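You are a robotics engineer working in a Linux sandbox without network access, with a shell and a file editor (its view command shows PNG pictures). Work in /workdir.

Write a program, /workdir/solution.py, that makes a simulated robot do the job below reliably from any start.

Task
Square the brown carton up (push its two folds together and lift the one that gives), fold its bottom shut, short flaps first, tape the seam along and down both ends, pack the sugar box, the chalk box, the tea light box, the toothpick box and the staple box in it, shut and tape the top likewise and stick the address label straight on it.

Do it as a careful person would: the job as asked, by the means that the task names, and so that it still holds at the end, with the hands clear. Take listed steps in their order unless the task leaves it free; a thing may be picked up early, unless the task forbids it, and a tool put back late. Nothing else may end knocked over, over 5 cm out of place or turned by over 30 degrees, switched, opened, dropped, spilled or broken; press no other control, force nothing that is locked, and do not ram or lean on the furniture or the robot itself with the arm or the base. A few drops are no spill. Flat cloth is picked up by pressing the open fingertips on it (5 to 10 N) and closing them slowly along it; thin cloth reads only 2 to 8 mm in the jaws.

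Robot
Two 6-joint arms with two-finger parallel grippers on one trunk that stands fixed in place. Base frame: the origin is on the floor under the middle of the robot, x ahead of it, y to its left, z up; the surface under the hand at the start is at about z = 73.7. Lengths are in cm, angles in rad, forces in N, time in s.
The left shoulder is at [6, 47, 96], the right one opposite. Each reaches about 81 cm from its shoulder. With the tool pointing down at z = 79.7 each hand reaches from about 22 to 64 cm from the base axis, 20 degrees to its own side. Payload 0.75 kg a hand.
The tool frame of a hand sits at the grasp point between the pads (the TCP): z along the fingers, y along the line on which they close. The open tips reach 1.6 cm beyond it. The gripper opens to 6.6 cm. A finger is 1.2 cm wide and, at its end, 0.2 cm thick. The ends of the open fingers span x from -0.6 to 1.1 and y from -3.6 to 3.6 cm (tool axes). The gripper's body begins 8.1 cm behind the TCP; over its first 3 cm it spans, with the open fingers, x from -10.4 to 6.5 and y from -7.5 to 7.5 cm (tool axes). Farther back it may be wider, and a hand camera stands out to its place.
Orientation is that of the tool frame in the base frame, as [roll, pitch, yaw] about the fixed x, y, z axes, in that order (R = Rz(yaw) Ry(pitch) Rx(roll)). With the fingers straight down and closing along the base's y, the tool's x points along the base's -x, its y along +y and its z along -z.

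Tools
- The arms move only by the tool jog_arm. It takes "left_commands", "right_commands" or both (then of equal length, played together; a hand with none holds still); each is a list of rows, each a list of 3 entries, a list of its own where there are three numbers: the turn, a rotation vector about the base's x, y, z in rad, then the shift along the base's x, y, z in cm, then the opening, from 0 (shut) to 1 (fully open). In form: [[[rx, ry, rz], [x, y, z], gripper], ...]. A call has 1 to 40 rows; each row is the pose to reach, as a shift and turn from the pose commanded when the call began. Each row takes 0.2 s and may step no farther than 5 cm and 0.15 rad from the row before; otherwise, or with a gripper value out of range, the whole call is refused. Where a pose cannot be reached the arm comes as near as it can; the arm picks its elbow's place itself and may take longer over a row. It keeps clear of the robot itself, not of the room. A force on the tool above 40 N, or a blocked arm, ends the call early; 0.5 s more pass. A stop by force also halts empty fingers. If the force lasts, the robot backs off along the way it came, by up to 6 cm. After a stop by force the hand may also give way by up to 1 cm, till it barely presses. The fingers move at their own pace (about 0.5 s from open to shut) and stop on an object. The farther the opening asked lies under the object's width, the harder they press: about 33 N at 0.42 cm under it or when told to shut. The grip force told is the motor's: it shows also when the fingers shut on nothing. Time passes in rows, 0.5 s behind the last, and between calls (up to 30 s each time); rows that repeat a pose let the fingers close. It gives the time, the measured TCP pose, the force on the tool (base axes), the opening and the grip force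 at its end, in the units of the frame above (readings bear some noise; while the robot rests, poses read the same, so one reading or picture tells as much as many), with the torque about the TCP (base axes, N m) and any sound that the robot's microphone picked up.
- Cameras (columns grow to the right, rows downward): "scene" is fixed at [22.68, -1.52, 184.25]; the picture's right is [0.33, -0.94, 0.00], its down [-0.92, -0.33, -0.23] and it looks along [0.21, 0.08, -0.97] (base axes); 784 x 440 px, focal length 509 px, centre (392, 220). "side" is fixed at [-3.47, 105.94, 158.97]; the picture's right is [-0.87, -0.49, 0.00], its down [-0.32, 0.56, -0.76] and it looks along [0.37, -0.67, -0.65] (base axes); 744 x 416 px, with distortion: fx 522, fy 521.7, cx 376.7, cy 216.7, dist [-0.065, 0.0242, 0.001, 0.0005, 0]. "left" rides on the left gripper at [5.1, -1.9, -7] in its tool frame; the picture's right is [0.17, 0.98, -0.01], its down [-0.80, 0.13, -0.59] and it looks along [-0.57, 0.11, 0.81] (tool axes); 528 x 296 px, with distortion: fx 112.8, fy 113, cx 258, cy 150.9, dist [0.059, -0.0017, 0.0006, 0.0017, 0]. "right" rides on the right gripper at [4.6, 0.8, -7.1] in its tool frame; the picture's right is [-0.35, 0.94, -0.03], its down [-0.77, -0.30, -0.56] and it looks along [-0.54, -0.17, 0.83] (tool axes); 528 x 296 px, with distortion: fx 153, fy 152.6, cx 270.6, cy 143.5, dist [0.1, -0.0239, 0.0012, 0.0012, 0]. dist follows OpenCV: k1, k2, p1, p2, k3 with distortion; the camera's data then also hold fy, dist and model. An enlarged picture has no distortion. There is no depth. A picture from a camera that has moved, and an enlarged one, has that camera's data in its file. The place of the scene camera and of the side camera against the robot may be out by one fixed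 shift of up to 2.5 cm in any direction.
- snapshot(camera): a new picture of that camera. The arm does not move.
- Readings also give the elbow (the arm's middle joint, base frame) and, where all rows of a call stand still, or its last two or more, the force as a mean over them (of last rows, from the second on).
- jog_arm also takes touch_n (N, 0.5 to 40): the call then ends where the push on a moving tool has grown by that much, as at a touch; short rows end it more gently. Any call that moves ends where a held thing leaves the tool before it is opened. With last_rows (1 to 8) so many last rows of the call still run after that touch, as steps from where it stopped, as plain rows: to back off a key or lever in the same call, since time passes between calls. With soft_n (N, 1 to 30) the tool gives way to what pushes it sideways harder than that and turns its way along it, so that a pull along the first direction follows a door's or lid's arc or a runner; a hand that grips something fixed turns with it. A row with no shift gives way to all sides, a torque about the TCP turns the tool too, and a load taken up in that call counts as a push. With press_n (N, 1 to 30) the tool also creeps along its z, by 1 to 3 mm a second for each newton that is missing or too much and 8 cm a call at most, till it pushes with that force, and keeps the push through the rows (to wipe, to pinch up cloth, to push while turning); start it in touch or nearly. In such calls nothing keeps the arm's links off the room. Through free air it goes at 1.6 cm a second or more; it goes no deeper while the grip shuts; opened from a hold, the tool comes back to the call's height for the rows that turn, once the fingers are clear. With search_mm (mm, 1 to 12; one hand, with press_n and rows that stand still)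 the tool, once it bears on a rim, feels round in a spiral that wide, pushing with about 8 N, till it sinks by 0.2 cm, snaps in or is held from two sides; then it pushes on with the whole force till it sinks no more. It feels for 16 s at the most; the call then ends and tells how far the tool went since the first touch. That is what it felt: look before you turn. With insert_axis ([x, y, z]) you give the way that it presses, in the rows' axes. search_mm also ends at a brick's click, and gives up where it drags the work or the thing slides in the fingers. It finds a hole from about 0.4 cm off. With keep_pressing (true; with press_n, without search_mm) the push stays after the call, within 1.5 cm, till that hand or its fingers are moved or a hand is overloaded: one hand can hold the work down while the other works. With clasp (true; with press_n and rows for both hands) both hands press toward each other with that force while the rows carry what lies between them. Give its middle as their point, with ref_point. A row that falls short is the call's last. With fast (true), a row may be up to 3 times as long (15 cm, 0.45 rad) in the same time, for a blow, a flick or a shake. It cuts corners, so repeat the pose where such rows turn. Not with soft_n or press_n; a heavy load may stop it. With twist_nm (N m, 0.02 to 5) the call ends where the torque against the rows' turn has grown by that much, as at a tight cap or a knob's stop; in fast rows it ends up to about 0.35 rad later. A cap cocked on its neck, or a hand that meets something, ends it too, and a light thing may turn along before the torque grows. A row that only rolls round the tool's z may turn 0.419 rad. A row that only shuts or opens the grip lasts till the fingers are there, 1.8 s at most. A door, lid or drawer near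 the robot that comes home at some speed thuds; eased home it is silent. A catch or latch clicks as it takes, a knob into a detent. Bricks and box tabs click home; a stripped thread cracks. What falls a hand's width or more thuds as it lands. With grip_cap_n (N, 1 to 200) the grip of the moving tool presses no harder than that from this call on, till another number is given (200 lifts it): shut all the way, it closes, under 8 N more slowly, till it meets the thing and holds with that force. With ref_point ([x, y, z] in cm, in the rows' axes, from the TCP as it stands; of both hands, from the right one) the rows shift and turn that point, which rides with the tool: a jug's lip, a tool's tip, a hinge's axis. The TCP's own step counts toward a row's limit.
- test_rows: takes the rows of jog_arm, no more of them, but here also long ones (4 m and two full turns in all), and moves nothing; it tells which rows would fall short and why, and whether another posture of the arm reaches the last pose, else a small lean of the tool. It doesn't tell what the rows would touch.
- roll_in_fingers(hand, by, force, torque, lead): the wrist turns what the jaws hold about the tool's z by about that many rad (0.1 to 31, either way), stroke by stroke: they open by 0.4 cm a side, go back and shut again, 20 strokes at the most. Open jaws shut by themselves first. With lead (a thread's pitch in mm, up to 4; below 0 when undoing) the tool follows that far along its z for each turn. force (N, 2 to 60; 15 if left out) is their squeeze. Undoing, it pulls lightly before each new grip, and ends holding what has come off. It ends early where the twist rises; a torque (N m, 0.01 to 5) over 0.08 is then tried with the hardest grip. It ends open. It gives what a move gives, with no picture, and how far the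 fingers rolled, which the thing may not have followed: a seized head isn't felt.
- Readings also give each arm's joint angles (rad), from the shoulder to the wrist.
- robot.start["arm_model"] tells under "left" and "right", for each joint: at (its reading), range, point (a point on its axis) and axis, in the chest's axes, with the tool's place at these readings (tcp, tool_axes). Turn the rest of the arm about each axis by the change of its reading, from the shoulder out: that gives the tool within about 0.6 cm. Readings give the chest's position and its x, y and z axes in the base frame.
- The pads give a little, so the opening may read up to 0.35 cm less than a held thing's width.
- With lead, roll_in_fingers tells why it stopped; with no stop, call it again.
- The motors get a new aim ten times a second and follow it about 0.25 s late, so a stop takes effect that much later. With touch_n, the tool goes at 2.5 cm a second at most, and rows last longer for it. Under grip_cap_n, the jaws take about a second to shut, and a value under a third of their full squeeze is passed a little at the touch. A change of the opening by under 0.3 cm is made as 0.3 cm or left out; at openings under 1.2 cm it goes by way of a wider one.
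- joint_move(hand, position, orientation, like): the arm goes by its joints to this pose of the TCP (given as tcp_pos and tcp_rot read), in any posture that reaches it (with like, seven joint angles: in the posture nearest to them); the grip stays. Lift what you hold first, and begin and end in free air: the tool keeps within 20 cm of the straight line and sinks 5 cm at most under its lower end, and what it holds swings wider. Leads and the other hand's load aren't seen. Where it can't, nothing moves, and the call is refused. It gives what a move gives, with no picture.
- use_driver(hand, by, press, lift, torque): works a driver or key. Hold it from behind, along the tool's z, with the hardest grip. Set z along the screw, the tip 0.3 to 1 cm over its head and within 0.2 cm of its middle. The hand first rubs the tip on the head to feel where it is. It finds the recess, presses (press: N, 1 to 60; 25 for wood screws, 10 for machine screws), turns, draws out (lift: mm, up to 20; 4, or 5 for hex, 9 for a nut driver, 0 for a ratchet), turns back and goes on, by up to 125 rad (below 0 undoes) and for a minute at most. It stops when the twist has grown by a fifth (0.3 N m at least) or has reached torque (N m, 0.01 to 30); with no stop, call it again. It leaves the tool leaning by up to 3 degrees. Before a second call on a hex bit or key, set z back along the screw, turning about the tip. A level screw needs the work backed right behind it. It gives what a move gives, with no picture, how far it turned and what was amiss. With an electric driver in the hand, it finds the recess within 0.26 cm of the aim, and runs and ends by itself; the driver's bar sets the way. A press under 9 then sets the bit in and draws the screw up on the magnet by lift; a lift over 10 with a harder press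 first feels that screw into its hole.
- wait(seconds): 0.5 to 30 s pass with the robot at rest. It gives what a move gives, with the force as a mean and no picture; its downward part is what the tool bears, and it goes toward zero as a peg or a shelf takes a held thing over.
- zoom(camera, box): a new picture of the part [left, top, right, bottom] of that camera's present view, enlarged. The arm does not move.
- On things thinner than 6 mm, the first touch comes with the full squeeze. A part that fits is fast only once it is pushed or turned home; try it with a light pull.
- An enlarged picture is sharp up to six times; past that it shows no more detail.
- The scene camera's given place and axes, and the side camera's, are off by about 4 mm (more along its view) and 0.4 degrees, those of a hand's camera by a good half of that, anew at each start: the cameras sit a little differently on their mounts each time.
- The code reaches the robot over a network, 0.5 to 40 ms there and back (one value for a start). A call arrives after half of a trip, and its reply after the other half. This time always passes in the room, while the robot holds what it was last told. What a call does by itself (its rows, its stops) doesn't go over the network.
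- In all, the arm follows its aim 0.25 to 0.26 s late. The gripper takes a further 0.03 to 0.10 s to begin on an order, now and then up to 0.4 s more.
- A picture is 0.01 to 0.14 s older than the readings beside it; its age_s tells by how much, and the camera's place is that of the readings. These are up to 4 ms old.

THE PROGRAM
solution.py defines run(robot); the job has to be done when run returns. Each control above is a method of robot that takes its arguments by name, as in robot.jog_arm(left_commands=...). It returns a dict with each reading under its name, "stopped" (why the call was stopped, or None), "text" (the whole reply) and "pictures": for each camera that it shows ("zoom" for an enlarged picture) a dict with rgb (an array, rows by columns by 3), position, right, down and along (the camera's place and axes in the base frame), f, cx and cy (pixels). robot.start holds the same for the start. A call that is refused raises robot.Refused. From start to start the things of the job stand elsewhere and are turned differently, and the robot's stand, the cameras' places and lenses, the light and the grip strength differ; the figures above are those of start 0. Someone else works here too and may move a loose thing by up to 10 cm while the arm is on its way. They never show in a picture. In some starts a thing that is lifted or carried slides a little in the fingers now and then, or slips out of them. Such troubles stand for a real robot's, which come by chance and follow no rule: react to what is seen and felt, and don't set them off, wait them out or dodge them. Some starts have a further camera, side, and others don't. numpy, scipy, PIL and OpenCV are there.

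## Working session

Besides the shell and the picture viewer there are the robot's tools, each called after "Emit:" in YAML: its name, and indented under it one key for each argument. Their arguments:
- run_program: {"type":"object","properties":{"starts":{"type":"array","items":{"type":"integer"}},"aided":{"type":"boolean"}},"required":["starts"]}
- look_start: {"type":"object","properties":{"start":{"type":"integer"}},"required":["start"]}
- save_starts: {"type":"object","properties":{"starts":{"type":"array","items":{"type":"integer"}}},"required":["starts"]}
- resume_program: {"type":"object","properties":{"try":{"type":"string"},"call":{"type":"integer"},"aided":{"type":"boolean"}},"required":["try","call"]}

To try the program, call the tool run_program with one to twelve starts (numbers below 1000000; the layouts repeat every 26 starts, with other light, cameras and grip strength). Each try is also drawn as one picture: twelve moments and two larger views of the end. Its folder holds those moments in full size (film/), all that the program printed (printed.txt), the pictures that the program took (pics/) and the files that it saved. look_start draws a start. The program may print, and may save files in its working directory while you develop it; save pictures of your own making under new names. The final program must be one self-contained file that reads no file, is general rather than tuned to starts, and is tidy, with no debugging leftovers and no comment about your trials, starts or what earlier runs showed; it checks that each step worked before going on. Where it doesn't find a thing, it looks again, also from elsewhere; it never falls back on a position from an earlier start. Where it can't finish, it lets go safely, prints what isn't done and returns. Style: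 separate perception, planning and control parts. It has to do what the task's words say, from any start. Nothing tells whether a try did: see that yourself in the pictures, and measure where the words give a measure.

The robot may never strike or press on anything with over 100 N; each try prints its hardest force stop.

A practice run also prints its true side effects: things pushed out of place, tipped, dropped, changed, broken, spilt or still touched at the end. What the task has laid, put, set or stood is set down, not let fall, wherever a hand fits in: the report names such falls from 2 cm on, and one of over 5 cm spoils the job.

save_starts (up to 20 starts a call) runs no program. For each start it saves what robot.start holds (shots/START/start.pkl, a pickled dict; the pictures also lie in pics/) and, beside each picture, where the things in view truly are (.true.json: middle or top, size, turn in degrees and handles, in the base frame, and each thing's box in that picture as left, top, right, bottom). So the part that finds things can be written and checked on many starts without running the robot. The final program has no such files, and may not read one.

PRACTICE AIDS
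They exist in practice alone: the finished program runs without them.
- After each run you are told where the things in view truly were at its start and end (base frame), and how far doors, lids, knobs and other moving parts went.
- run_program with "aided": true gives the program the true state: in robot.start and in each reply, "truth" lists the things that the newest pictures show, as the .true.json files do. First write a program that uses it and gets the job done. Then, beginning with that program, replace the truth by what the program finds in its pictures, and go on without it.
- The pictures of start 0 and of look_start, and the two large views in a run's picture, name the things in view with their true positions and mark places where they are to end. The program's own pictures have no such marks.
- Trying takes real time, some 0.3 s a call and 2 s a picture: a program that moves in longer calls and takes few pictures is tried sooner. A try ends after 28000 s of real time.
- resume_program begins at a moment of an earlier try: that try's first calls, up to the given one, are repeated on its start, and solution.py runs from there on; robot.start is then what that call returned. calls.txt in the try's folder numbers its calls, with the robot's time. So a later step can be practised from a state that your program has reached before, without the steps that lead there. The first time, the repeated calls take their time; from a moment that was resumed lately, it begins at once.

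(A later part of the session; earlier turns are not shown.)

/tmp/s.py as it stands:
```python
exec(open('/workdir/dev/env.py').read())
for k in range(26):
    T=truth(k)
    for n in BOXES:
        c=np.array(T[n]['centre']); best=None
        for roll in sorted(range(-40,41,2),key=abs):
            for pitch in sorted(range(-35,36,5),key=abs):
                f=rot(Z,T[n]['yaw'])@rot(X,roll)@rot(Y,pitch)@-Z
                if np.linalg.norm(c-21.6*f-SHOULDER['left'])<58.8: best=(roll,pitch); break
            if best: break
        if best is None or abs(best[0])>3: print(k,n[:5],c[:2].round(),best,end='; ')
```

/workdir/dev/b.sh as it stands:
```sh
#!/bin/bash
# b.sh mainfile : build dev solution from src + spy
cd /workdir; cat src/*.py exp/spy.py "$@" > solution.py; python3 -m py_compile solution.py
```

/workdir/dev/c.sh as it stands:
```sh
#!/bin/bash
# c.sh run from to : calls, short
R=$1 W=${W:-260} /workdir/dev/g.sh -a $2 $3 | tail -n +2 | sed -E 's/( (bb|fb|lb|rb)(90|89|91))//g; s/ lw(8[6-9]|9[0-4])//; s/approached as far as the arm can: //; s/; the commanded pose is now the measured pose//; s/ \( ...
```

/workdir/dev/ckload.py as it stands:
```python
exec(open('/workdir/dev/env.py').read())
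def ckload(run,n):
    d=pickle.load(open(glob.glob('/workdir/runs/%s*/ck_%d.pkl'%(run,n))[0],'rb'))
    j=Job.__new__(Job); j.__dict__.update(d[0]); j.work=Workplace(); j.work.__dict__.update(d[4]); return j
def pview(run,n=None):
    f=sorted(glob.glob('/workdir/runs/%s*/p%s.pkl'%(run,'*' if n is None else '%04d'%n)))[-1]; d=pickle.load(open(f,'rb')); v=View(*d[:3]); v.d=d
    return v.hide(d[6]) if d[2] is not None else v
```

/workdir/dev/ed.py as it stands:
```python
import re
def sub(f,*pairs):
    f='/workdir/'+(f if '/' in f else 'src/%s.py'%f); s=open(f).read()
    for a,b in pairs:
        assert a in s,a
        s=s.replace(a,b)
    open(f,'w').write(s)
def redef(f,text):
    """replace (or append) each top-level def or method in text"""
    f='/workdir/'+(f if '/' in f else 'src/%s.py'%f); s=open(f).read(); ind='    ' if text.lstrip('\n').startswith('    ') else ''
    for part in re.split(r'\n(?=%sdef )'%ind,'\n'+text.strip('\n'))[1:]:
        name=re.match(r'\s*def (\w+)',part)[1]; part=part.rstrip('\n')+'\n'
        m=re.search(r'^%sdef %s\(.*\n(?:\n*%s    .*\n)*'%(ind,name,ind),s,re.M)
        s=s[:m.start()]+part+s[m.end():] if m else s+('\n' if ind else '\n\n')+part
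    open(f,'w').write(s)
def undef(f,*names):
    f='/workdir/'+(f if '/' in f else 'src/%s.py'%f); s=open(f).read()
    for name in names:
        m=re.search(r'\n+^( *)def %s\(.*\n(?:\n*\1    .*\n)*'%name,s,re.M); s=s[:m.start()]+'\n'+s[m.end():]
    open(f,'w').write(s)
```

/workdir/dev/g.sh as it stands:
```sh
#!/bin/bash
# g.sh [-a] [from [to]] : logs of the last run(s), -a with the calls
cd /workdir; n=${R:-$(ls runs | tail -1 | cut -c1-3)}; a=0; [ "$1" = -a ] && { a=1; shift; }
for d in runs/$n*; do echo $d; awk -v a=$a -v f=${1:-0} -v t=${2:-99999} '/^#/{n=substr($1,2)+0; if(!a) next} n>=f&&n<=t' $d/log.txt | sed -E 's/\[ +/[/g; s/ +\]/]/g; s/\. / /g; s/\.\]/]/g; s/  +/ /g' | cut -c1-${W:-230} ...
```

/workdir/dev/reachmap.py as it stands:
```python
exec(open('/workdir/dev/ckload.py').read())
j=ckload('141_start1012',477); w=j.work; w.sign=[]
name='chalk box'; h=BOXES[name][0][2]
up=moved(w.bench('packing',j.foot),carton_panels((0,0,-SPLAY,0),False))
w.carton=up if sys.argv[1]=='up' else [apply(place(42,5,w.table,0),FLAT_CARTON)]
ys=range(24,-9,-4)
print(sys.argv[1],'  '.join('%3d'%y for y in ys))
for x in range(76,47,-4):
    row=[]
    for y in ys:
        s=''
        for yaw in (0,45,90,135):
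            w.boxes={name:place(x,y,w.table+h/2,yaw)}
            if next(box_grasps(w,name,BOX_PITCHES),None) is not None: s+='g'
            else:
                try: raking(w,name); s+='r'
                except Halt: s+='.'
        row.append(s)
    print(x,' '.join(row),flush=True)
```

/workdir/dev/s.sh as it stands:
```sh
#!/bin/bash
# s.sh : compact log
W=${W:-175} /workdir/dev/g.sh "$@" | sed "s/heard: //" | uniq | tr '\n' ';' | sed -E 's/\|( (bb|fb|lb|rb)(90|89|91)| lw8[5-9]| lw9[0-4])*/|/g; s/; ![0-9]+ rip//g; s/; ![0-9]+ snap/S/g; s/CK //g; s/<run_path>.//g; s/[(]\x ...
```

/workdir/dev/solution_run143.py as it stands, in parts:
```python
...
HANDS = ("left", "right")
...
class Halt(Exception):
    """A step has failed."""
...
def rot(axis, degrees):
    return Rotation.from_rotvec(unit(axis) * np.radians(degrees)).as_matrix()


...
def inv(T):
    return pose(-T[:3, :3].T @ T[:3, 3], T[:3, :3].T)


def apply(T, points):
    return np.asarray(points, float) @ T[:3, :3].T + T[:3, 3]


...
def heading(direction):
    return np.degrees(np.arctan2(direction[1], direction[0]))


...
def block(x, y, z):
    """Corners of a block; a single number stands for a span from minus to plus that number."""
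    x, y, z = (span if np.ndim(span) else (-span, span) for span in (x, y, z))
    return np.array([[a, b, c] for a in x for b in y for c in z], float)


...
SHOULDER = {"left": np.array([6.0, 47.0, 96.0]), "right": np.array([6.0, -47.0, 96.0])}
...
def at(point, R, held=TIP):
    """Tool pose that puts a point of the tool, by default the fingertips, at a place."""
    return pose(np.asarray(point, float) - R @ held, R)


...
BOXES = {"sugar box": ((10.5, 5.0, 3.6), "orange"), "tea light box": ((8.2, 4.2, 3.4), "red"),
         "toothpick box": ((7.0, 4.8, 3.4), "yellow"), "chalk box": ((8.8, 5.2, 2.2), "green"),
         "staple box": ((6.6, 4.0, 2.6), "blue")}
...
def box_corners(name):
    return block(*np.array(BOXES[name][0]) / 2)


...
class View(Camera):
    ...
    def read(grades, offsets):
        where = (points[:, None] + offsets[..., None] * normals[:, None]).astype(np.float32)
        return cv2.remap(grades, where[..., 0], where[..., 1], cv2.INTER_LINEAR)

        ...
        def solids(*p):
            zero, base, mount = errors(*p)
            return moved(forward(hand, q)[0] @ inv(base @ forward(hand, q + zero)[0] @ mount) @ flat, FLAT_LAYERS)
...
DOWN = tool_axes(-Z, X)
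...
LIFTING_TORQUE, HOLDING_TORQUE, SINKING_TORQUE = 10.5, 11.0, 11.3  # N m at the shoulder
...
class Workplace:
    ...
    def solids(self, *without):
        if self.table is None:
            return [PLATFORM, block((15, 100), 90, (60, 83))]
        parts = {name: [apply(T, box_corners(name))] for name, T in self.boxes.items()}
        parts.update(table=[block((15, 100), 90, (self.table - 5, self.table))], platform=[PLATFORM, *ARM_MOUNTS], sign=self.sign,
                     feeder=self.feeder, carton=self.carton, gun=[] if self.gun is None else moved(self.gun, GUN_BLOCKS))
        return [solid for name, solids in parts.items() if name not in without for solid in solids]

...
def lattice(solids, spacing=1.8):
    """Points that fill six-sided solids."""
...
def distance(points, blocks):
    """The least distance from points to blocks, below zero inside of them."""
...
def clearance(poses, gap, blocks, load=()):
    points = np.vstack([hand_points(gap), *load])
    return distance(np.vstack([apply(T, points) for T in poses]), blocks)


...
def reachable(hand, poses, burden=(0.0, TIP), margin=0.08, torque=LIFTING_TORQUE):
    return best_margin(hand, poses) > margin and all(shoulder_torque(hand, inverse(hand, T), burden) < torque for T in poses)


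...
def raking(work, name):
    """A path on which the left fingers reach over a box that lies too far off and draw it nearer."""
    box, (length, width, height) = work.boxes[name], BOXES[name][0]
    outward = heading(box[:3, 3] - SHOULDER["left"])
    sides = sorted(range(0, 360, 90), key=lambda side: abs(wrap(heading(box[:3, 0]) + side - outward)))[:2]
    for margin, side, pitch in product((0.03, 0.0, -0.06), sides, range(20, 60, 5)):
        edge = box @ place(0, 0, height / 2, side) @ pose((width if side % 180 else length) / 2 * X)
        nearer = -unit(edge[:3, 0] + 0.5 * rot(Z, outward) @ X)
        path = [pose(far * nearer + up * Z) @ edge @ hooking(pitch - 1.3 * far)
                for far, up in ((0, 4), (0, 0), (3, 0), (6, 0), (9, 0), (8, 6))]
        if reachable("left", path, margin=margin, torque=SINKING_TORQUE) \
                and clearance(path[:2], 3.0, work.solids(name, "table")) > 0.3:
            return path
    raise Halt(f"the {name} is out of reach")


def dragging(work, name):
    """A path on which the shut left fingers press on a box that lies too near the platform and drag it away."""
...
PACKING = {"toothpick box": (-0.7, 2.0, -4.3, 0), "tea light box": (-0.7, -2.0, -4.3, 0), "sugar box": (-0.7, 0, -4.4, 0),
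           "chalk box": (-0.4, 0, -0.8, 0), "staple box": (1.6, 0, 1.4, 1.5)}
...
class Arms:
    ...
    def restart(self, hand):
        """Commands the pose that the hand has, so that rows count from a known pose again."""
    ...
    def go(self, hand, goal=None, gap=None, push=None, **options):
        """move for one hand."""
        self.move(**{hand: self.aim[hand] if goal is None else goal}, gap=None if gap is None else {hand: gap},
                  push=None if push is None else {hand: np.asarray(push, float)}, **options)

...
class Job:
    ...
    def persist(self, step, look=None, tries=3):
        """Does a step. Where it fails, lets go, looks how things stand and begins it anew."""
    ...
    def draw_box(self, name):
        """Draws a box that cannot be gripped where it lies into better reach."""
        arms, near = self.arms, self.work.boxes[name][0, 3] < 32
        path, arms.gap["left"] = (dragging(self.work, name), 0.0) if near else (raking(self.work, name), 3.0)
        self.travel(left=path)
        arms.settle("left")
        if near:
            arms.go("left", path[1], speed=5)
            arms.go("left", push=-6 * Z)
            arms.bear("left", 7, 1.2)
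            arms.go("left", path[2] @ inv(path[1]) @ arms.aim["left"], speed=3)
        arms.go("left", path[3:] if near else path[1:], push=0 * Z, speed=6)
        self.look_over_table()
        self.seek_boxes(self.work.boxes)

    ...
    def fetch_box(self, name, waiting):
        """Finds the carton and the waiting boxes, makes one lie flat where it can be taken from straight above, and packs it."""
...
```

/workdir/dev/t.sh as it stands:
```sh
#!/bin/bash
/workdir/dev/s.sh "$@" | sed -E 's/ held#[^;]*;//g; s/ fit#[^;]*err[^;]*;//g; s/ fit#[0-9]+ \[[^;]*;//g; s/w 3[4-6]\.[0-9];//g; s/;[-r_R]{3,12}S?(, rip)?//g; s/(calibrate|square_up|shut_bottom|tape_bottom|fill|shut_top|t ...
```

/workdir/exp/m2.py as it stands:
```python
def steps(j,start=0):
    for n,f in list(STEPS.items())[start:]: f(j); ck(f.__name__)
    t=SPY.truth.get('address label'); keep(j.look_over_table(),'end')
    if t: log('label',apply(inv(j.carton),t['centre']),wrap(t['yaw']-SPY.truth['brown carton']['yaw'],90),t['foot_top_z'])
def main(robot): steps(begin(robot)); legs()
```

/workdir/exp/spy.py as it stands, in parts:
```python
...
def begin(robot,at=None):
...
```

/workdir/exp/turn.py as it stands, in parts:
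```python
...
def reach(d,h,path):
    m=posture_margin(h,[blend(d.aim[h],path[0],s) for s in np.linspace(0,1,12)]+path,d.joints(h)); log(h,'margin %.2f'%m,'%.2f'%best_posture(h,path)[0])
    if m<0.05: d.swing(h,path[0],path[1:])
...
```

```bash
cd /workdir && cat > /tmp/e.py <<'E'
exec(open('/workdir/dev/ed.py').read())
redef('30_plan','''def dragging(work, name, near):
    """A path on which the shut left fingers press on a box that lies too near or too far off, and drag it into better reach."""
    box, (length, width, height), others = work.boxes[name], BOXES[name][0], work.solids(name, "table")
    outward, points = 0 if near else heading(box[:3, 3] - SHOULDER["left"]), lattice([apply(box, box_corners(name))])
    ways = [rot(Z, outward + bearing) @ (X if near else -X) for bearing in sorted(range(-75, 76, 15), key=abs)]
    way = max(ways, key=lambda way: min(1.5, *(distance(points + far * way, others) for far in (2.5, 5))))
    top = min(apply(box, block(length / 2 - 1.6, width / 2 - 1.7, (height / 2,) * 2)), key=lambda spot: -spot @ ways[0])
    top, pitches = (box[:3, 3] + [-0.6, 0, height / 2], (-10, -20, -30)) if near else (top, range(15, 60, 5))
    for margin, bearing, pitch, roll in product((0.05, -0.04), (0, -20, 20, -40), pitches, (0, 45, -45)):
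        path = [at(top + far * way + up * Z, rot(Z, outward + bearing) @ rot(Y, pitch * (0.04 * far - 1)) @ DOWN @ rot(Z, roll))
                for far, up in ((0, 4), (0, 0.5), (5, 0.5), (5, 5))]
        if reachable("left", path, margin=margin, torque=SINKING_TORQUE) and clearance(path, 0.0, work.solids(name)) > 0.8:
            return path
    raise Halt(f"the {name} is out of reach")
''')
sub('30_plan',('''                and clearance(path[:2], 3.0, work.solids(name, "table")) > 0.3:
            return path
    raise Halt(f"the {name} is out of reach")''','''                and clearance(path[:2], 3.0, work.solids(name, "table")) > 0.3:
            return path
    return None'''),('''over a box that lies too far off and draw it nearer."""''','''over a box that lies too far off and draw it nearer, or None."""'''))
sub('50_job',('''        path, arms.gap["left"] = (dragging(self.work, name), 0.0) if near else (raking(self.work, name), 3.0)
''','''        rake = None if near else raking(self.work, name)
        path, arms.gap["left"] = (rake, 3.0) if rake else (dragging(self.work, name, near), 0.0)
'''),('''        if near:
            arms.go("left", path[1], speed=5)''','''        if not rake:
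            arms.go("left", path[1], speed=5)'''),('''path[2] @ inv(path[1]) @ arms.aim["left"], speed=3)''','''arms.aim["left"] @ inv(path[1]) @ path[2], speed=3)'''),('path[3:] if near else path[1:]','path[1:] if rake else path[3:]'))
E
python3 /tmp/e.py && python3 - <<'E'
s=open('/workdir/dev/reachmap.py').read()
s=s.replace("""                try: raking(w,name); s+='r'
""","""                try: s+='r' if raking(w,name) else 'd' if dragging(w,name,False) else ''
""")
open('/workdir/dev/reachmap.py','w').write(s)
E
(OMP_NUM_THREADS=1 python3 dev/reachmap.py up > /tmp/m0.txt 2>&1 & OMP_NUM_THREADS=1 python3 dev/reachmap.py fl > /tmp/m1.txt 2>&1; wait); cat /tmp/m0.txt /tmp/m1.txt
```

```text
up  24   20   16   12    8    4    0   -4   -8
76 dddd dddd dddd d..d .... .... .... .... ....
72 gddg gddg dddd dddd dddd d..d .... .... ....
68 grrg grrg grdg gddg dddd dddd d.dd .... ....
64 gggg grgg grrg grrg gddg dddg dddd .... ....
60 gggg gggg gggg grgg grrg drdg d.dd .... ....
56 gggg gggg gggg gggg grgg ddgg d.dd ..d. ....
52 gggg gggg gggg gggg gggg d.gd .d.d .... ....
48 gggg gggg gggg gggg dggd .ddd .... .... ....
fl  24   20   16   12    8    4    0   -4   -8
76 dddd dddd dddd d..d .... .... .... .... ....
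72 gddg gddg dddd dddd dddd d..d .... .... ....
68 grrg grrg grdg gddg dddd dddd d.dd .... ....
64 gggg grgg grrg grrg gddg dddg dddd d.dd ....
60 gggg gggg gggg grgg grrg grdg dddg dddd d.dd
56 gggr grrr grrr grrr grrr grrr drdd dddd dddd
52 rrgr rrrr rrrr rrrr rdrr rdrr ddrr dddd dddd
48 drgr drdd dddd dddd dddd dddd dddd dddd dddd
```

```bash
cd /workdir; dev/b.sh exp/m2.py
```

```text
(no output)
```

Emit:
run_program:
  starts: [1022,1020,1025,1024]
  aided: true

```text
start 1022: the program ran to its end; ended at 1716 s after 837 calls; force stops 0; side effects: none; picture: runs/145_start1022/film.png
truly, at the start (base frame, cm): sugar box middle [36.2, 35.0, 75.6], turned 71.0 degrees; brown carton inside top [31.1, 13.2, 81.7], turned -95.0 degrees; chalk box middle [64.1, 14.6, 74.9], turned -6.0 degrees; tea light box middle [54.4, 24.1, 75.5], turned -22.0 degrees; toothpick box middle [67.4, 27.3, 75.5], turned 80.0 degrees; staple box middle [48.9, 48.4, 75.1], turned 83.0 degrees; address label middle [35.0, -40.8, 81.3], turned -79.0 degrees; brown carton back bottom flap middle [25.5, -1.4, 74.9], turned to 0.0 degrees (shut 90.0, open 0.0); brown carton back wall middle [34.4, -2.1, 74.9], turned to 178.0 degrees (shut 90.0, open 0.0); brown carton back top flap middle [43.3, -2.8, 74.9], turned to 0.0 degrees (shut 90.0, open 0.0); brown carton front bottom flap middle [26.7, 13.6, 74.0], turned to 0.0 degrees (shut 90.0, open 0.0); brown carton left bottom flap middle [27.3, 16.5, 74.7], turned to 0.0 degrees (shut 90.0, open 0.0); brown carton left wall middle [35.8, 15.9, 74.7], turned to 2.0 degrees (shut 90.0, open 0.0); brown carton front top flap middle [44.4, 12.2, 74.0], turned to 0.0 degrees (shut 90.0, open 0.0); brown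 carton left top flap middle [44.3, 15.2, 74.7], turned to 0.0 degrees (shut 90.0, open 0.0); red tape gun middle [44.7, -23.9, 76.7], turned -18.0 degrees
truly, at the end (base frame, cm): brown carton middle [45.3, 10.3, 79.1], turned -39.0 degrees; sugar box middle [40.2, 4.1, 76.0], turned 52.0 degrees; brown carton inside top [40.5, 4.3, 74.6], turned -39.0 degrees; chalk box middle [40.3, 4.3, 78.9], turned -128.0 degrees; tea light box middle [44.9, -0.1, 76.2], turned -129.0 degrees; toothpick box middle [33.5, 8.4, 76.3], turned 51.0 degrees; staple box middle [41.7, 5.9, 81.3], turned -128.0 degrees; address label middle [38.5, 1.8, 84.3], turned 52.0 degrees
truly, parts that move: brown carton back bottom flap turns from 90 (shut) to 0 (open) degrees: 0 at the start, -0.1 to 90.3 on the way, 90 at the end; brown carton back wall turns from 90 (shut) to 0 (open) degrees: 178 at the start, 45 to 178 on the way, 90.1 at the end; brown carton back top flap turns from 90 (shut) to 0 (open) degrees: 0 at the start, -99.4 to 90.3 on the way, 90.3 at the end; brown carton front bottom flap turns from 90 (shut) to 0 (open) degrees: 0 at the start, 0 to 90.3 on the way, 90 at the end; brown carton left bottom flap turns from 90 (shut) to 0 (open) degrees: 0 at the start, -14.7 to 129.5 on the way, 89.7 at the end; brown carton left wall turns from 90 (shut) to 0 (open) degrees: 2 at the start, 2 to 135 on the way, 89.9 at the end; brown carton front top flap turns from 90 (shut) to 0 (open) degrees: 0 at the start, -5.1 to 90.3 on the way, 90.2 at the end; brown carton left top flap turns from 90 (shut) to 0 (open) degrees: 0 at the start, -13.8 to 132.1 on the way, 90 at the end

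start 1020: the program ran to its end; ended at 1543 s after 744 calls; force stops 0; side effects: none; picture: runs/145_start1020/film.png
truly, at the start (base frame, cm): brown carton middle [37.4, 2.8, 73.9], turned -91.0 degrees; sugar box middle [60.7, 19.4, 75.5], turned 86.0 degrees; brown carton inside top [32.9, 2.9, 81.5], turned -91.0 degrees; chalk box middle [40.3, 42.1, 74.8], turned 118.0 degrees; tea light box middle [51.2, 34.2, 75.4], turned -40.0 degrees; toothpick box middle [36.3, 26.8, 75.4], turned 14.0 degrees; staple box middle [46.1, 25.1, 75.0], turned 71.0 degrees; address label middle [42.7, -47.0, 81.2], turned -105.0 degrees; brown carton left wall middle [37.5, 5.8, 74.5], turned to 2.0 degrees (shut 90.0, open 0.0); brown carton left bottom flap middle [29.0, 6.0, 74.5], turned to 0.0 degrees (shut 90.0, open 0.0); brown carton back bottom flap middle [28.1, -12.0, 74.8], turned to 0.0 degrees (shut 90.0, open 0.0); brown carton left top flap middle [46.0, 5.6, 74.5], turned to 0.0 degrees (shut 90.0, open 0.0); brown carton front bottom flap middle [28.5, 3.0, 73.9], turned to 0.0 degrees (shut 90.0, open 0.0); brown carton back wall middle [37.0, -12.2, 74.8], turned to 178.0 degrees (shut 90.0, open 0.0); brown carton front top flap middle [46.3, 2.6, 73.9], turned to 0.0 degrees (shut 90.0, open 0.0); brown carton back top flap middle [45.9, -12.4, 74.8], turned to 0.0 degrees (shut 90.0, open 0.0)
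truly, at the end (base frame, cm): brown carton middle [45.2, 11.7, 78.9], turned -35.0 degrees; sugar box middle [39.9, 5.1, 75.8], turned 56.0 degrees; brown carton inside top [40.8, 5.4, 74.5], turned -35.0 degrees; chalk box middle [40.3, 5.4, 78.7], turned 56.0 degrees; tea light box middle [45.3, 0.9, 76.1], turned -125.0 degrees; toothpick box middle [33.9, 9.5, 76.1], turned -126.0 degrees; staple box middle [41.4, 6.6, 81.1], turned 55.0 degrees; address label middle [39.1, 3.1, 84.2], turned 55.0 degrees
truly, parts that move: brown carton left wall turns from 90 (shut) to 0 (open) degrees: 2 at the start, 2 to 135 on the way, 92.2 at the end; brown carton left bottom flap turns from 90 (shut) to 0 (open) degrees: 0 at the start, -14 to 127.8 on the way, 89.7 at the end; brown carton back bottom flap turns from 90 (shut) to 0 (open) degrees: 0 at the start, -1.5 to 90.3 on the way, 90 at the end; brown carton left top flap turns from 90 (shut) to 0 (open) degrees: 0 at the start, -13.2 to 126.6 on the way, 90 at the end; brown carton front bottom flap turns from 90 (shut) to 0 (open) degrees: 0 at the start, 0 to 90.3 on the way, 90 at the end; brown carton back wall turns from 90 (shut) to 0 (open) degrees: 178 at the start, 45 to 178 on the way, 87.8 at the end; brown carton front top flap turns from 90 (shut) to 0 (open) degrees: 0 at the start, -4.9 to 90.3 on the way, 90.2 at the end; brown carton back top flap turns from 90 (shut) to 0 (open) degrees: 0 at the start, -97.7 to 90.3 on the way, 90.3 at the end

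start 1025: the program ran to its end; ended at 1530 s after 701 calls; force stops 0; side effects: none; picture: runs/145_start1025/film.png
truly, at the start (base frame, cm): brown carton middle [42.0, 7.6, 74.3], turned -97.0 degrees; sugar box middle [54.4, 48.4, 75.9], turned -65.0 degrees; brown carton inside top [37.6, 8.1, 82.0], turned -97.0 degrees; chalk box middle [47.6, 29.0, 75.2], turned -57.0 degrees; tea light box middle [63.1, 10.0, 75.8], turned 108.0 degrees; toothpick box middle [38.4, 37.5, 75.8], turned 22.0 degrees; staple box middle [61.8, 30.2, 75.4], turned 144.0 degrees; address label middle [53.1, -44.1, 81.7], turned -101.0 degrees; brown carton back bottom flap middle [31.4, -6.2, 75.2], turned to 0.0 degrees (shut 90.0, open 0.0); brown carton back wall middle [40.2, -7.3, 75.2], turned to 178.0 degrees (shut 90.0, open 0.0); brown carton left bottom flap middle [33.9, 11.6, 75.0], turned to 0.0 degrees (shut 90.0, open 0.0); brown carton left wall middle [42.4, 10.6, 75.0], turned to 2.0 degrees (shut 90.0, open 0.0); brown carton front bottom flap middle [33.2, 8.7, 74.3], turned to 0.0 degrees (shut 90.0, open 0.0); brown carton left top flap middle [50.8, 9.5, 75.0], turned to 0.0 degrees (shut 90.0, open 0.0); brown carton back top flap middle [49.0, -8.4, 75.2], turned to 0.0 degrees (shut 90.0, open 0.0); red tape gun middle [43.8, -26.3, 77.0], turned 23.0 degrees
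truly, at the end (base frame, cm): brown carton middle [46.5, 8.8, 79.4], turned -36.0 degrees; sugar box middle [41.3, 1.8, 76.3], turned -125.0 degrees; brown carton inside top [42.1, 2.6, 74.9], turned -36.0 degrees; chalk box middle [41.5, 2.4, 79.2], turned -125.0 degrees; tea light box middle [47.4, -2.0, 76.6], turned 55.0 degrees; toothpick box middle [35.4, 6.2, 76.6], turned -125.0 degrees; staple box middle [43.2, 4.6, 81.6], turned -128.0 degrees; address label middle [40.4, 0.0, 84.7], turned 54.0 degrees
truly, parts that move: brown carton back bottom flap turns from 90 (shut) to 0 (open) degrees: 0 at the start, -0.1 to 90.3 on the way, 90 at the end; brown carton back wall turns from 90 (shut) to 0 (open) degrees: 178 at the start, 45 to 178 on the way, 87.8 at the end; brown carton left bottom flap turns from 90 (shut) to 0 (open) degrees: 0 at the start, -14.7 to 130 on the way, 89.7 at the end; brown carton left wall turns from 90 (shut) to 0 (open) degrees: 2 at the start, 2 to 135 on the way, 92.2 at the end; brown carton front bottom flap turns from 90 (shut) to 0 (open) degrees: 0 at the start, -0.1 to 90.3 on the way, 90 at the end; brown carton left top flap turns from 90 (shut) to 0 (open) degrees: 0 at the start, -13.3 to 128 on the way, 89.9 at the end; brown carton back top flap turns from 90 (shut) to 0 (open) degrees: 0 at the start, -96.6 to 90.3 on the way, 90.1 at the end; brown carton front top flap turns from 90 (shut) to 0 (open) degrees: 0 at the start, -4.7 to 90.3 on the way, 90.2 at the end

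start 1024: the program ran to its end; ended at 1670 s after 822 calls; force stops 0; side effects: none; picture: runs/145_start1024/film.png
truly, at the start (base frame, cm): brown carton middle [42.8, 8.5, 74.1], turned -78.0 degrees; sugar box middle [31.8, 25.1, 75.7], turned -107.0 degrees; brown carton inside top [38.4, 7.6, 81.7], turned -78.0 degrees; chalk box middle [52.9, 37.6, 75.0], turned -176.0 degrees; tea light box middle [41.7, 33.7, 75.6], turned -143.0 degrees; toothpick box middle [62.5, 31.6, 75.6], turned -102.0 degrees; staple box middle [61.5, 11.0, 75.2], turned 57.0 degrees; address label middle [42.5, -43.3, 81.4], turned -78.0 degrees; brown carton back bottom flap middle [37.2, -8.0, 75.0], turned to 0.0 degrees (shut 90.0, open 0.0); brown carton front bottom flap middle [34.1, 6.7, 74.1], turned to 0.0 degrees (shut 90.0, open 0.0); brown carton left bottom flap middle [33.9, 9.7, 74.7], turned to 0.0 degrees (shut 90.0, open 0.0); brown carton left wall middle [42.2, 11.5, 74.7], turned to 2.0 degrees (shut 90.0, open 0.0); brown carton back wall middle [45.9, -6.1, 75.0], turned to 178.0 degrees (shut 90.0, open 0.0); brown carton left top flap middle [50.5, 13.3, 74.7], turned to 0.0 degrees (shut 90.0, open 0.0); brown carton right wall middle [46.5, -9.1, 74.3], turned to 2.0 degrees (shut 90.0, open 0.0); brown carton front top flap middle [51.5, 10.4, 74.1], turned to 0.0 degrees (shut 90.0, open 0.0)
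truly, at the end (base frame, cm): brown carton middle [45.2, 10.0, 79.1], turned -38.0 degrees; sugar box middle [39.9, 3.5, 76.0], turned 53.0 degrees; brown carton inside top [40.5, 4.0, 74.7], turned -38.0 degrees; chalk box middle [39.8, 3.4, 78.9], turned 53.0 degrees; tea light box middle [45.1, -0.8, 76.3], turned 53.0 degrees; toothpick box middle [33.1, 8.1, 76.3], turned -130.0 degrees; staple box middle [41.3, 5.2, 81.3], turned 53.0 degrees; address label middle [38.6, 1.8, 84.4], turned 51.0 degrees
truly, parts that move: brown carton back bottom flap turns from 90 (shut) to 0 (open) degrees: 0 at the start, -1.5 to 90.3 on the way, 90 at the end; brown carton front bottom flap turns from 90 (shut) to 0 (open) degrees: 0 at the start, 0 to 90.3 on the way, 90 at the end; brown carton left bottom flap turns from 90 (shut) to 0 (open) degrees: 0 at the start, -14.9 to 125.1 on the way, 89.7 at the end; brown carton left wall turns from 90 (shut) to 0 (open) degrees: 2 at the start, 2 to 135 on the way, 92.2 at the end; brown carton back wall turns from 90 (shut) to 0 (open) degrees: 178 at the start, 45 to 178 on the way, 87.8 at the end; brown carton left top flap turns from 90 (shut) to 0 (open) degrees: 0 at the start, -13 to 124.1 on the way, 90 at the end; brown carton right wall turns from 90 (shut) to 0 (open) degrees: 2 at the start, 2 to 135 on the way, 92.2 at the end; brown carton front top flap turns from 90 (shut) to 0 (open) degrees: 0 at the start, -5.2 to 90.3 on the way, 90.2 at the end
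```

```bash
cd /workdir && dev/t.sh | cut -c1-900
```

```text
runs/145_start1020;68;122;184;274;MOVED#464 staple box [47.3 25 75] [43.4 20.3 75];493;552;652;706;729;label [-2.6 -0.2 5.2] 0.0 [84.1, 84.2]
runs/145_start1022;69;110;172; !192 stopped in row 11 (right hand): the held thing left the tool; the commanded pose is now th thud;again; !213 stopped in row 24 (right hand): the held thing left the tool; the commanded pose is now th;again;342;MOVED#397 toothpick box [67.4 27.3 75.5] [59.8 28.6 75.5];596;646;744;799;822;label [-3.1 0.3 5.1] 1.0 [84.3, 84.4]
runs/145_start1024;71;127;189;278;MOVED#532 staple box [61.5 11 75.2] [54.9 15.3 75.2];575;625; !698 right hand  (row 3: the arm would meet the robot's body; short by 2.0 cm and 0.122 rad) [-0.73, 0.88, 1.12, -1.24, 0S; !713 right hand  (row 20: joint 4 at its end (1 is at the shoulder); short by 0.8 cm and 0.07 rad) [1.43, -0.21, 1.75, -;727;782;806;label [-3.8 -0.5 5.2] -1.0 [84.3, 84.4]
runs/145_start1025;65;112;174, snap;259;475;525;619;671;688;label [-3.2 -0.9 5.5] 0.0 [84.6, 84.8];
```

```bash
cd /workdir && grep -n "def begin" -A16 dev/*.py exp/*.py | cut -d- -f3- | head -24; dev/c.sh 145_start1024 692 716 | cut -c1-200 | sed 's/|.*//'; cat src/52_job_tape.py
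```

```text
exp/spy.py:68:def begin(robot,at=None):
    global SPY
    SPY=Spy(robot)
    if at is None:
        SPY.cams={k:{a:b for a,b in v.items() if a!='rgb'} for k,v in robot.start['pictures'].items()}; SPY.t0=dict(SPY.truth); SPY.job=Job(SPY); return SPY.job
    j,a,s=Job.__new__(Job),Arms.__new__(Arms),Sight.__new__(Sight)
    j.work=Workplace()
    for o,d in zip((j,a,s,SPY,j.work),pickle.load(open(glob.glob('/workdir/runs/%s*/ck_%d.pkl'%at)[0],'rb'))): o.__dict__.update(d)
    j.robot=a.robot=s.robot=SPY; s.arms=a; j.overview=None; j.arms,j.sight,SPY.job=a,s,j; return j
def run(robot):
    try: main(robot)
    except Exception: log('FAIL',[(f.name,f.lineno) for f in traceback.extract_tb(sys.exc_info()[2])][2:9],traceback.format_exc().strip().split("\n")[-1])
def handpic(h,name,box=None):
    im=SPY.zoom(camera=h,box=box or SPY.job.sight.frames[h])['pictures']['zoom']['rgb']; Image.fromarray((255*(im/255)**.7).astype('u1')).save('v%04d_%s.png'%(SPY.n,name))
def true_gun():
    t=SPY.fresh.get('red tape gun'); j=SPY.job
    if t is None or 'handles' not in t: return None
#693 r [26.2 12.7 88] e [.3 -.4 -.5] F [0 -4 -4] o 2.2 
#694 r [27.4 12.4 88.1] e [1.2 -.5 -.4] F [-1 6 -5] o 2.2 
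 !694 heard: rip
#695 r [26.9 12 88] e [0 -.2 -.5] F [-2 9 -9] o 2.2 
#696 r [26.8 12 86.6] e [-.3 0 -.3] F [-5 -1 0] o 2.2 
 !696 heard: rip
#697 r [26.9 12 84.9] e [-.2 0 -.3] F [-6 0 0] o 2.2 
 !697 heard: rip
r-RR
#698 r [27.2 12.2 85] e [1.3 -1 -.9] F [-1 -4 -3] o 2.2 
 !698 right hand out of reach, row 3 (row 3: the arm would meet the robot's body; short by 2.0 cm and .122 rad) [-.73, .88, 1.12, -1.24, .62, 1.0] [1.31, .74, 1.79, .32, -.76, -1.55]
#699 l [47.7 -7.1 87.2] e [0 -.1 .2] F [1 -2 -4] o .0 
#700 l [47.1 7.2 105.1] e [.2 .1 .1] F [6 -4 0] o .0 
#701 l [10 76.1 105.8] e [0 .1 -.2] F [1 5 2] o .0 
#702 r [40.6 4.1 100.5] e [.2 .7 1.3] F [1 5 -8] o 2.2 
 !702 heard: snap
#703 r [43.6 -30.5 117.3] e [.1 .8 1.6] F [4 1 -3] o 2.2 
 fit#704 [0 -0] 0 [-2 0 0 0 0] err -1.2 -.9 -1 
#705 r [43.7 -30.7 117.1] e [.2 .6 1.4] F [4 1 -3] o 2.2 
#706 r [41.6 -31.2 108.3] e [-.7 .6 1.7] F [-4 -3 -8] o 2.2 
#707 r [57.9 -29.6 102.7] e [-.1 .9 1.8] F [-7 -2 -7] o 2.2 
#708 r [57.8 -29.5 88.7] e [-.2 .9 1.7] F [1 0 -2] o 2.2 
#709 r [54.9 -33.9 77.3] e [-.1 1.3 2.2] F [-6 -2 0] o 2.2 
#710 r [54.9 -33.1 79.3] e [0 .8 1.8] F [0 0 -6] o 2.2 
#711 r [55.1 -33 79.7] e [.2 .9 2.2] F [0 0 -3] o 4.8 
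#712 r [54.5 -31.3 87.4] e [.2 1.1 2] F [0 0 -3] o 4.8 
#713 r [65.2 -70.7 114.9] e [55.2 5.3 8.9] F [6 -3 1] o 4.8 
 !713 right hand out of reach, row 20 (row 20: joint 4 at its end; short by .8 cm and .07 rad) [1.43, -.21, 1.75, -.11, 1.6, -.14] [-.4, .22, 1.46, 3.04, -.14, -.91]
#714 
#715 r [10 -76.1 105.9] e [0 -.1 -.1] F [0 -4 1] o 4.8 
 fit#716 [0 -0] 0 [-2 0 0 0 0] err -1.2 -.8 0 

    # Handling the tape gun

    def holds_gun(self):
        return 1.6 < self.arms.opening("right") < 3.1

    def hold_gun(self, grip):
        """Notes the tool's pose in the frame of the gun that it holds."""
        self.gun_hold = grip
        self.arms.burden["right"], self.arms.contact["right"] = gun_burden(grip), apply(inv(grip), ROLLER)

    def slide_gun(self, goals):
        """Slides the lying gun to the first of the goals to which its way is free. False if there is none."""
        arms = self.arms
        path = next(filter(None, (gun_slide(self.work, goal) for goal in islice(goals, 20))), None)
        if path:
            arms.gap["right"] = GUN_GAP
            self.travel(right=path)
            arms.settle("right")
            arms.go("right", raised(path[1], 0.8), speed=4)
            check(arms.overshoot("right")[2] < 1, "the fingers came down on the tape gun")
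            arms.bear("right", 12, 0.7)
            arms.go("right", gap=0, hold=4, grip_cap_n=15)
            arms.go("right", [raised(T, arms.aim["right"][2, 3] - path[1][2, 3]) for T in path[1:-1]], speed=5, turn=15)
            arms.go("right", gap=GUN_GAP, hold=2)
            arms.go("right", path[-1], grip_cap_n=200)
        return bool(path)

    def free_gun(self):
        """Slides the gun to where it can be lifted, if it lies hemmed in or too far off. True if it was slid."""
        work = self.work
        return not free_to_lift(work, work.gun, 0.2, LIFTING_TORQUE) and self.slide_gun(gun_spots(work, work.gun))

    def reach_for_gun(self):
        """Brings the right fingers down beside the gun's handle. Returns the path that lifts the gun, or None if it lies elsewhere."""
        arms, work = self.arms, self.work
        self.locate_gun()
        if self.free_gun():
            return None
        path = gun_lift(work, work.gun) or gun_lift(work, work.gun, HOLDING_TORQUE)
        check(path, "the tape gun is out of reach")
        arms.gap["right"] = GUN_GAP
        self.travel(right=[backed(path[0], 8), *path])
        arms.settle("right")
        seen = fit_lying_gun(self.sight.from_hand("right"), work.gun)
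        if seen is None or apart(seen, work.gun) > 2:
            return None
        path = [pose((apply(seen, GUN_GRIP) - apply(work.gun, GUN_GRIP)) / 2) @ T for T in path]
        arms.go("right", [backed(path[0], 6), backed(path[0], 1.8)], speed=6)
        if arms.overshoot("right")[2] < 1:
            return path
        arms.go("right", backed(path[0], 8))
        return None

    def lift_gun(self):
        arms = self.arms
        path = first(filter(None, (self.reach_for_gun() for _ in range(5))), "the tape gun is not where it was seen")
        arms.go("right", path[0], speed=6)
        arms.go("right", gap=0, hold=4, grip_cap_n=15)
        check(self.holds_gun(), "the tape gun's handle was missed")
        path = inward_lift(self.work, self.work.gun, path)
        self.work.gun, self.gun_seat = None, TAPING_HOLD
        self.hold_gun(TAPING_HOLD)
        arms.go("right", path[1:], speed=8)
        check(self.holds_gun(), "the tape gun has slipped out")

    def take_gun(self):
        """Lifts the tape gun and lets it swing in the fingers till it hangs across them."""
        self.lift_gun()
        self.travel(right=[aloft(25, 20)], load=dangling_load(self.arms.aim["right"]))
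        self.travel(right=[aloft(25, 90), aloft(25, 140)])
        self.arms.go("right", aloft(25, 137), hold=3)
        self.arms.go("right", hold=2, grip_cap_n=200)

    def held_gun(self):
        return self.arms.pose("right") @ inv(self.gun_hold)

    def roller(self):
        return apply(inv(self.carton) @ self.held_gun(), ROLLER)

    def see_held_gun(self):
        """Finds how the gun sits in the fingers now."""
        check(self.holds_gun(), "the tape gun has slipped out")
        hold = fit_held_gun(self.sight.look(moved(self.held_gun(), GUN_BLOCKS)), self.arms.pose("right"), self.gun_seat)
        if hold is not None:
            self.hold_gun(hold)

    def lay_gun(self, room):
        """Lays the gun that hangs from the fingers on the table, near its home but outside some room."""
        spot = first(gun_spots(self.work, self.gun_home, room), "there is no free place for the tape gun")
        arms, path = self.arms, gun_lift(self.work, spot)[::-1]
        self.hold_gun(gun_grip(25))
        self.travel(right=path, load=gun_load(self.gun_hold) + dangling_load(arms.aim["right"]))
        arms.go("right", path[1], speed=8)
        arms.burden["right"], arms.contact["right"] = (0.0, TIP), TIP
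        with suppress(Halt):
            arms.go("right", [path[2], raised(path[3], 0.4)], speed=6, grip_cap_n=12)
        if arms.overshoot("right")[2] > 0.8:
            arms.go("right", raised(arms.pose("right"), 0.3), speed=4)
        self.work.gun, self.gun_hold = spot, None
        arms.go("right", gap=GUN_GAP, hold=3)
        arms.go("right", backed(arms.aim["right"], 8), grip_cap_n=200)
        self.park()

    def move_gun(self, room=()):
        self.lift_gun()
        self.lay_gun(room)

    def put_gun(self, room=()):
        self.travel(right=[aloft(25, 90)])
        self.travel(right=[aloft(25, 20)])
        self.lay_gun(room)

    # Taping

    def taping(self, *points):
        return [self.carton @ gun @ self.gun_hold for gun in rolled(*points)]

    def roll(self, *points, push=0 * Z, speed=8):
        """Moves the gun through the points. True if tape was heard to come off the roll."""
        self.arms.go("right", self.taping(*points), push=self.carton[:3, :3] @ push, speed=speed, turn=20)
        return "rip" in self.arms.heard()

    def stick(self, points, inward, force, spare=0):
        """Feeds the roller in till it bears and the tape takes, and rolls it through the points.

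        So many last points are spare, for when no tape has run till then. Returns the point where the roller ends.
        """
        def pressed(point):
            return np.add(point, [*(depth * inward[1:]), 0, 0])

        arms, way = self.arms, self.carton[:3, :3] @ inward
        depth, taken, heard = -0.7, False, []
        while True:
            check(depth < 3, "the tape gun's roller found no hold")
            taken |= self.roll(pressed(points[0]), push=force * inward, speed=3) or arms.force("right") @ way < -9
            slack = arms.overshoot("right") @ way
            depth += max(0.3, slack)
            if slack < (0.3 if taken else -1.2):
                break
        needed = len(points) - spare - 2
        for start, end in zip(points, points[1:]):
            heard.append(self.roll(pressed(start), pressed(end), push=1.1 * force * inward, speed=2.5))
            depth += np.clip(arms.overshoot("right") @ way, 0, 0.7) + 0.3 * (not heard[-1])
            if len(heard) > needed and sum(heard) >= needed:
                return end
        raise Halt("the tape did not stick")

    def roll_along(self, start, end):
        self.roll((start, ON_LID + 0.8, 10, 0), speed=3)
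        self.stick([(y, ON_LID, 10, 0) for y in np.linspace(start, end, 4)], -Z, 8)

    def press_lid(self, aside):
        self.arms.go("left", [lid_hold(self.carton, up, aside) for up in (3, 0)], push=0 * Z, speed=8)
        self.arms.go("left", push=-18 * Z)
        self.arms.bear("left", 15)

    def tape_first_half(self):
        """Holds the long flaps shut while it tapes up the first end and along to the middle of the seam."""
        self.see_carton(FOLDED)
        arms, carton, leg = self.arms, self.carton, first_leg(self.work, self.carton, self.gun_hold, 1.0, HOLDING_TORQUE)
        check(leg, "the tape gun has no room at the carton's first end")
        above, (down, away) = (-17, 14, -35, leg[0][3]), seam_hold(carton)
        arms.gap["left"] = FULL_OPENING
        self.travel(left=down + away, right=self.taping(above, leg[0]))
        arms.go("left", down[2], push=-8 * Z, speed=6)
        arms.go("left", down[3], push=-18 * Z, speed=3)
        self.roll(above, np.add(leg[0], [-2.5, 3, 0, 0]))
        self.see_carton(SHUT)
        check(abs(apply(inv(self.carton), arms.tip("left"))[0]) < 2.8, "the fingers do not hold both long flaps")
        self.see_held_gun()
        check(travel_time(self.gun_hold, TAPING_HOLD, 2.2, 20) < 1, "the tape gun has slid in the fingers")
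        self.gun_seat = pose(self.gun_hold[:3, 3], TAPING_HOLD[:3, :3])
        self.roll(np.add(leg[0], [-1.5, 0.3, 0, 0]))
        top = self.stick(leg + [np.add(leg[-1], [0, up, -2.5 * up, 0]) for up in (1, 2, 3)], Y, 5, 3)
        self.roll(np.add(top, [-0.8, -0.5, 0, 0]), speed=3)
        self.roll(np.add(top, [-0.8, 0, 0, 0]), (-ON_WALL - 0.5, 7, -30, 0), (-8.5, ON_LID + 1.2, 10, 0))
        self.see_held_gun()
        self.roll_along(-8.5, -0.5)
        self.roll((self.roller()[1], ON_LID + 1.8, 10, 0))
        arms.go("left", away[0], push=0 * Z, speed=6)
        with suppress(FellShort):
            arms.go("left", away[-1])

    def tape_second_half(self):
        """Brings the carton to where the gun reaches its second end, tapes on and down that end, and tears the tape off."""
        arms, middle, leg = self.arms, self.roller()[1] + 1, None
        self.travel(left=[self.carton @ wall_push(7, 14), self.carton @ wall_push(0), lid_hold(self.carton, 0)])
        for _ in range(3):
            if leg is None:
                goal = finishing_place(self.work, self.carton, self.gun_hold, at_a_pinch=True)
                check(goal is not None, "there is no place where the tape gun reaches the carton's second end")
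                self.push_carton(goal)
                leg = last_leg(self.work, self.carton, self.gun_hold, 0.8, HOLDING_TORQUE)
        check(leg, "the carton could not be pushed into the tape gun's reach")
        self.press_lid(5.8)
        self.roll_along(middle, 9.8)
        arms.go("left", lid_hold(self.carton, 2), push=0 * Z, speed=6)
        arms.shift("left", self.carton[:3, :3] @ [3, -4, 1])
        self.roll(*leg[:3])
        self.press_lid(2)
        self.see_held_gun()
        self.roll(leg[2])
        self.stick([*np.linspace(*leg[3:], 3), np.add(leg[-1], [0, -0.6, 0, 0])], -Y, 5, 1)
        with suppress(FellShort):
            self.roll(np.add(leg[-1], [1, 0.6, 0, 0]), speed=4)
        arms.go("left", lid_hold(self.carton, 2, 2), push=0 * Z, speed=6)
        arms.go("left", lid_hold(self.carton, 20, 12))
        self.park("left")
        arms.go("right", tearing_off(arms.aim["right"], self.carton), speed=8)
        arms.draw_in("right")

    def tape_seam(self):
        self.see_carton(FOLDED)
        for _ in range(3):
            start = first(starting_places(self.work, self.carton), "there is no place where the carton can be taped")
            if start is self.carton:
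                break
            self.slide_carton(start, FOLDED)
        self.take_gun()
        self.tape_first_half()
        self.tape_second_half()
        self.travel(right=[aloft(25, 90)])
        self.see_carton(SHUT)

    def tape(self, room):
        """Tapes the seam and lays the gun down, outside the room that the next step needs."""
        for _ in range(2):
            self.persist(self.tape_seam)
            self.persist(lambda: self.holds_gun() and self.put_gun(room()), self.locate_gun)
            self.see_carton(SHUT)
            if tape_contrast(self.sight.look(self.work.carton), self.carton) > 0.06:
                return
        raise Halt("no tape shows on the seam")
```

```bash
cd /workdir && cat > exp/m3.py <<'E'
def main(robot):
    j=begin(robot,('145_start1022',596)); a=j.arms; a.reading=robot.start
    for h in HANDS: a.restart(h)
    for i,n in list(enumerate(PACKING))[3:]: j.persist(lambda: j.fetch_box(n,list(PACKING)[i:]),tries=5)
E
dev/b.sh exp/m2.py exp/m3.py
```

```text
(no output)
```

Emit:
resume_program:
  try: "143_start1022"
  call: 522
  aided: true

```text
start 1022: the program ran to its end; ended at 1139 s after 97 calls; force stops 0; side effects: none; picture: runs/146_start1022/film.png
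truly, at the start (base frame, cm): sugar box middle [36.2, 35.0, 75.6], turned 71.0 degrees; brown carton inside top [31.1, 13.2, 81.7], turned -95.0 degrees; chalk box middle [64.1, 14.6, 74.9], turned -6.0 degrees; tea light box middle [54.4, 24.1, 75.5], turned -22.0 degrees; toothpick box middle [67.4, 27.3, 75.5], turned 80.0 degrees; staple box middle [48.9, 48.4, 75.1], turned 83.0 degrees; address label middle [35.0, -40.8, 81.3], turned -79.0 degrees; brown carton back bottom flap middle [25.5, -1.4, 74.9], turned to 0.0 degrees (shut 90.0, open 0.0); brown carton back wall middle [34.4, -2.1, 74.9], turned to 178.0 degrees (shut 90.0, open 0.0); brown carton back top flap middle [43.3, -2.8, 74.9], turned to 0.0 degrees (shut 90.0, open 0.0); brown carton front bottom flap middle [26.7, 13.6, 74.0], turned to 0.0 degrees (shut 90.0, open 0.0); brown carton left bottom flap middle [27.3, 16.5, 74.7], turned to 0.0 degrees (shut 90.0, open 0.0); brown carton left wall middle [35.8, 15.9, 74.7], turned to 2.0 degrees (shut 90.0, open 0.0); brown carton front top flap middle [44.4, 12.2, 74.0], turned to 0.0 degrees (shut 90.0, open 0.0); brown carton left top flap middle [44.3, 15.2, 74.7], turned to 0.0 degrees (shut 90.0, open 0.0); red tape gun middle [44.7, -23.9, 76.7], turned -18.0 degrees
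truly, at the end (base frame, cm): brown carton middle [42.6, 5.8, 79.1], turned -40.0 degrees; sugar box middle [36.7, -0.8, 76.0], turned 50.0 degrees; brown carton inside top [37.6, -0.1, 74.6], turned -40.0 degrees; chalk box middle [58.1, 8.6, 74.9], turned -4.0 degrees; tea light box middle [42.1, -5.1, 76.3], turned -129.0 degrees; toothpick box middle [30.4, 4.5, 76.3], turned 47.0 degrees; staple box middle [48.9, 48.4, 75.1], turned 83.0 degrees; address label middle [35.0, -40.8, 81.3], turned -79.0 degrees; brown carton front top flap middle [42.6, 5.8, 88.0], turned to -1.4 degrees (shut 90.0, open 0.0); brown carton front bottom flap middle [40.1, 2.9, 74.0], turned to 90.1 degrees (shut 90.0, open 0.0); brown carton right wall middle [45.5, -6.8, 79.1], turned to 92.3 degrees (shut 90.0, open 0.0); brown carton right top flap middle [45.6, -6.8, 87.6], turned to -0.9 degrees (shut 90.0, open 0.0); brown carton right bottom flap middle [42.7, -4.2, 74.4], turned to 89.8 degrees (shut 90.0, open 0.0); leaflet middle [78.9, 2.5, 87.1], turned -103.0 degrees; brown carton left bottom flap middle [32.0, 4.4, 74.4], turned to 89.8 degrees (shut 90.0, open 0.0); brown carton back bottom flap middle [34.6, -2.6, 74.0], turned to 90.1 degrees (shut 90.0, open 0.0)
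truly, parts that move: brown carton back bottom flap turns from 90 (shut) to 0 (open) degrees: 0 at the start, -0.1 to 90.3 on the way, 90.1 at the end; brown carton back wall turns from 90 (shut) to 0 (open) degrees: 178 at the start, 45 to 178 on the way, 87.7 at the end; brown carton back top flap turns from 90 (shut) to 0 (open) degrees: 0 at the start, -97.8 to 2.5 on the way, -57.8 at the end; brown carton front bottom flap turns from 90 (shut) to 0 (open) degrees: 0 at the start, 0 to 90.3 on the way, 90.1 at the end; brown carton left bottom flap turns from 90 (shut) to 0 (open) degrees: 0 at the start, -13.5 to 129.1 on the way, 89.8 at the end; brown carton left wall turns from 90 (shut) to 0 (open) degrees: 2 at the start, 2 to 135 on the way, 92.3 at the end; brown carton front top flap turns from 90 (shut) to 0 (open) degrees: 0 at the start, -4.6 to 5.6 on the way, -1.4 at the end; brown carton left top flap turns from 90 (shut) to 0 (open) degrees: 0 at the start, -13 to 0 on the way, -0.9 at the end
```

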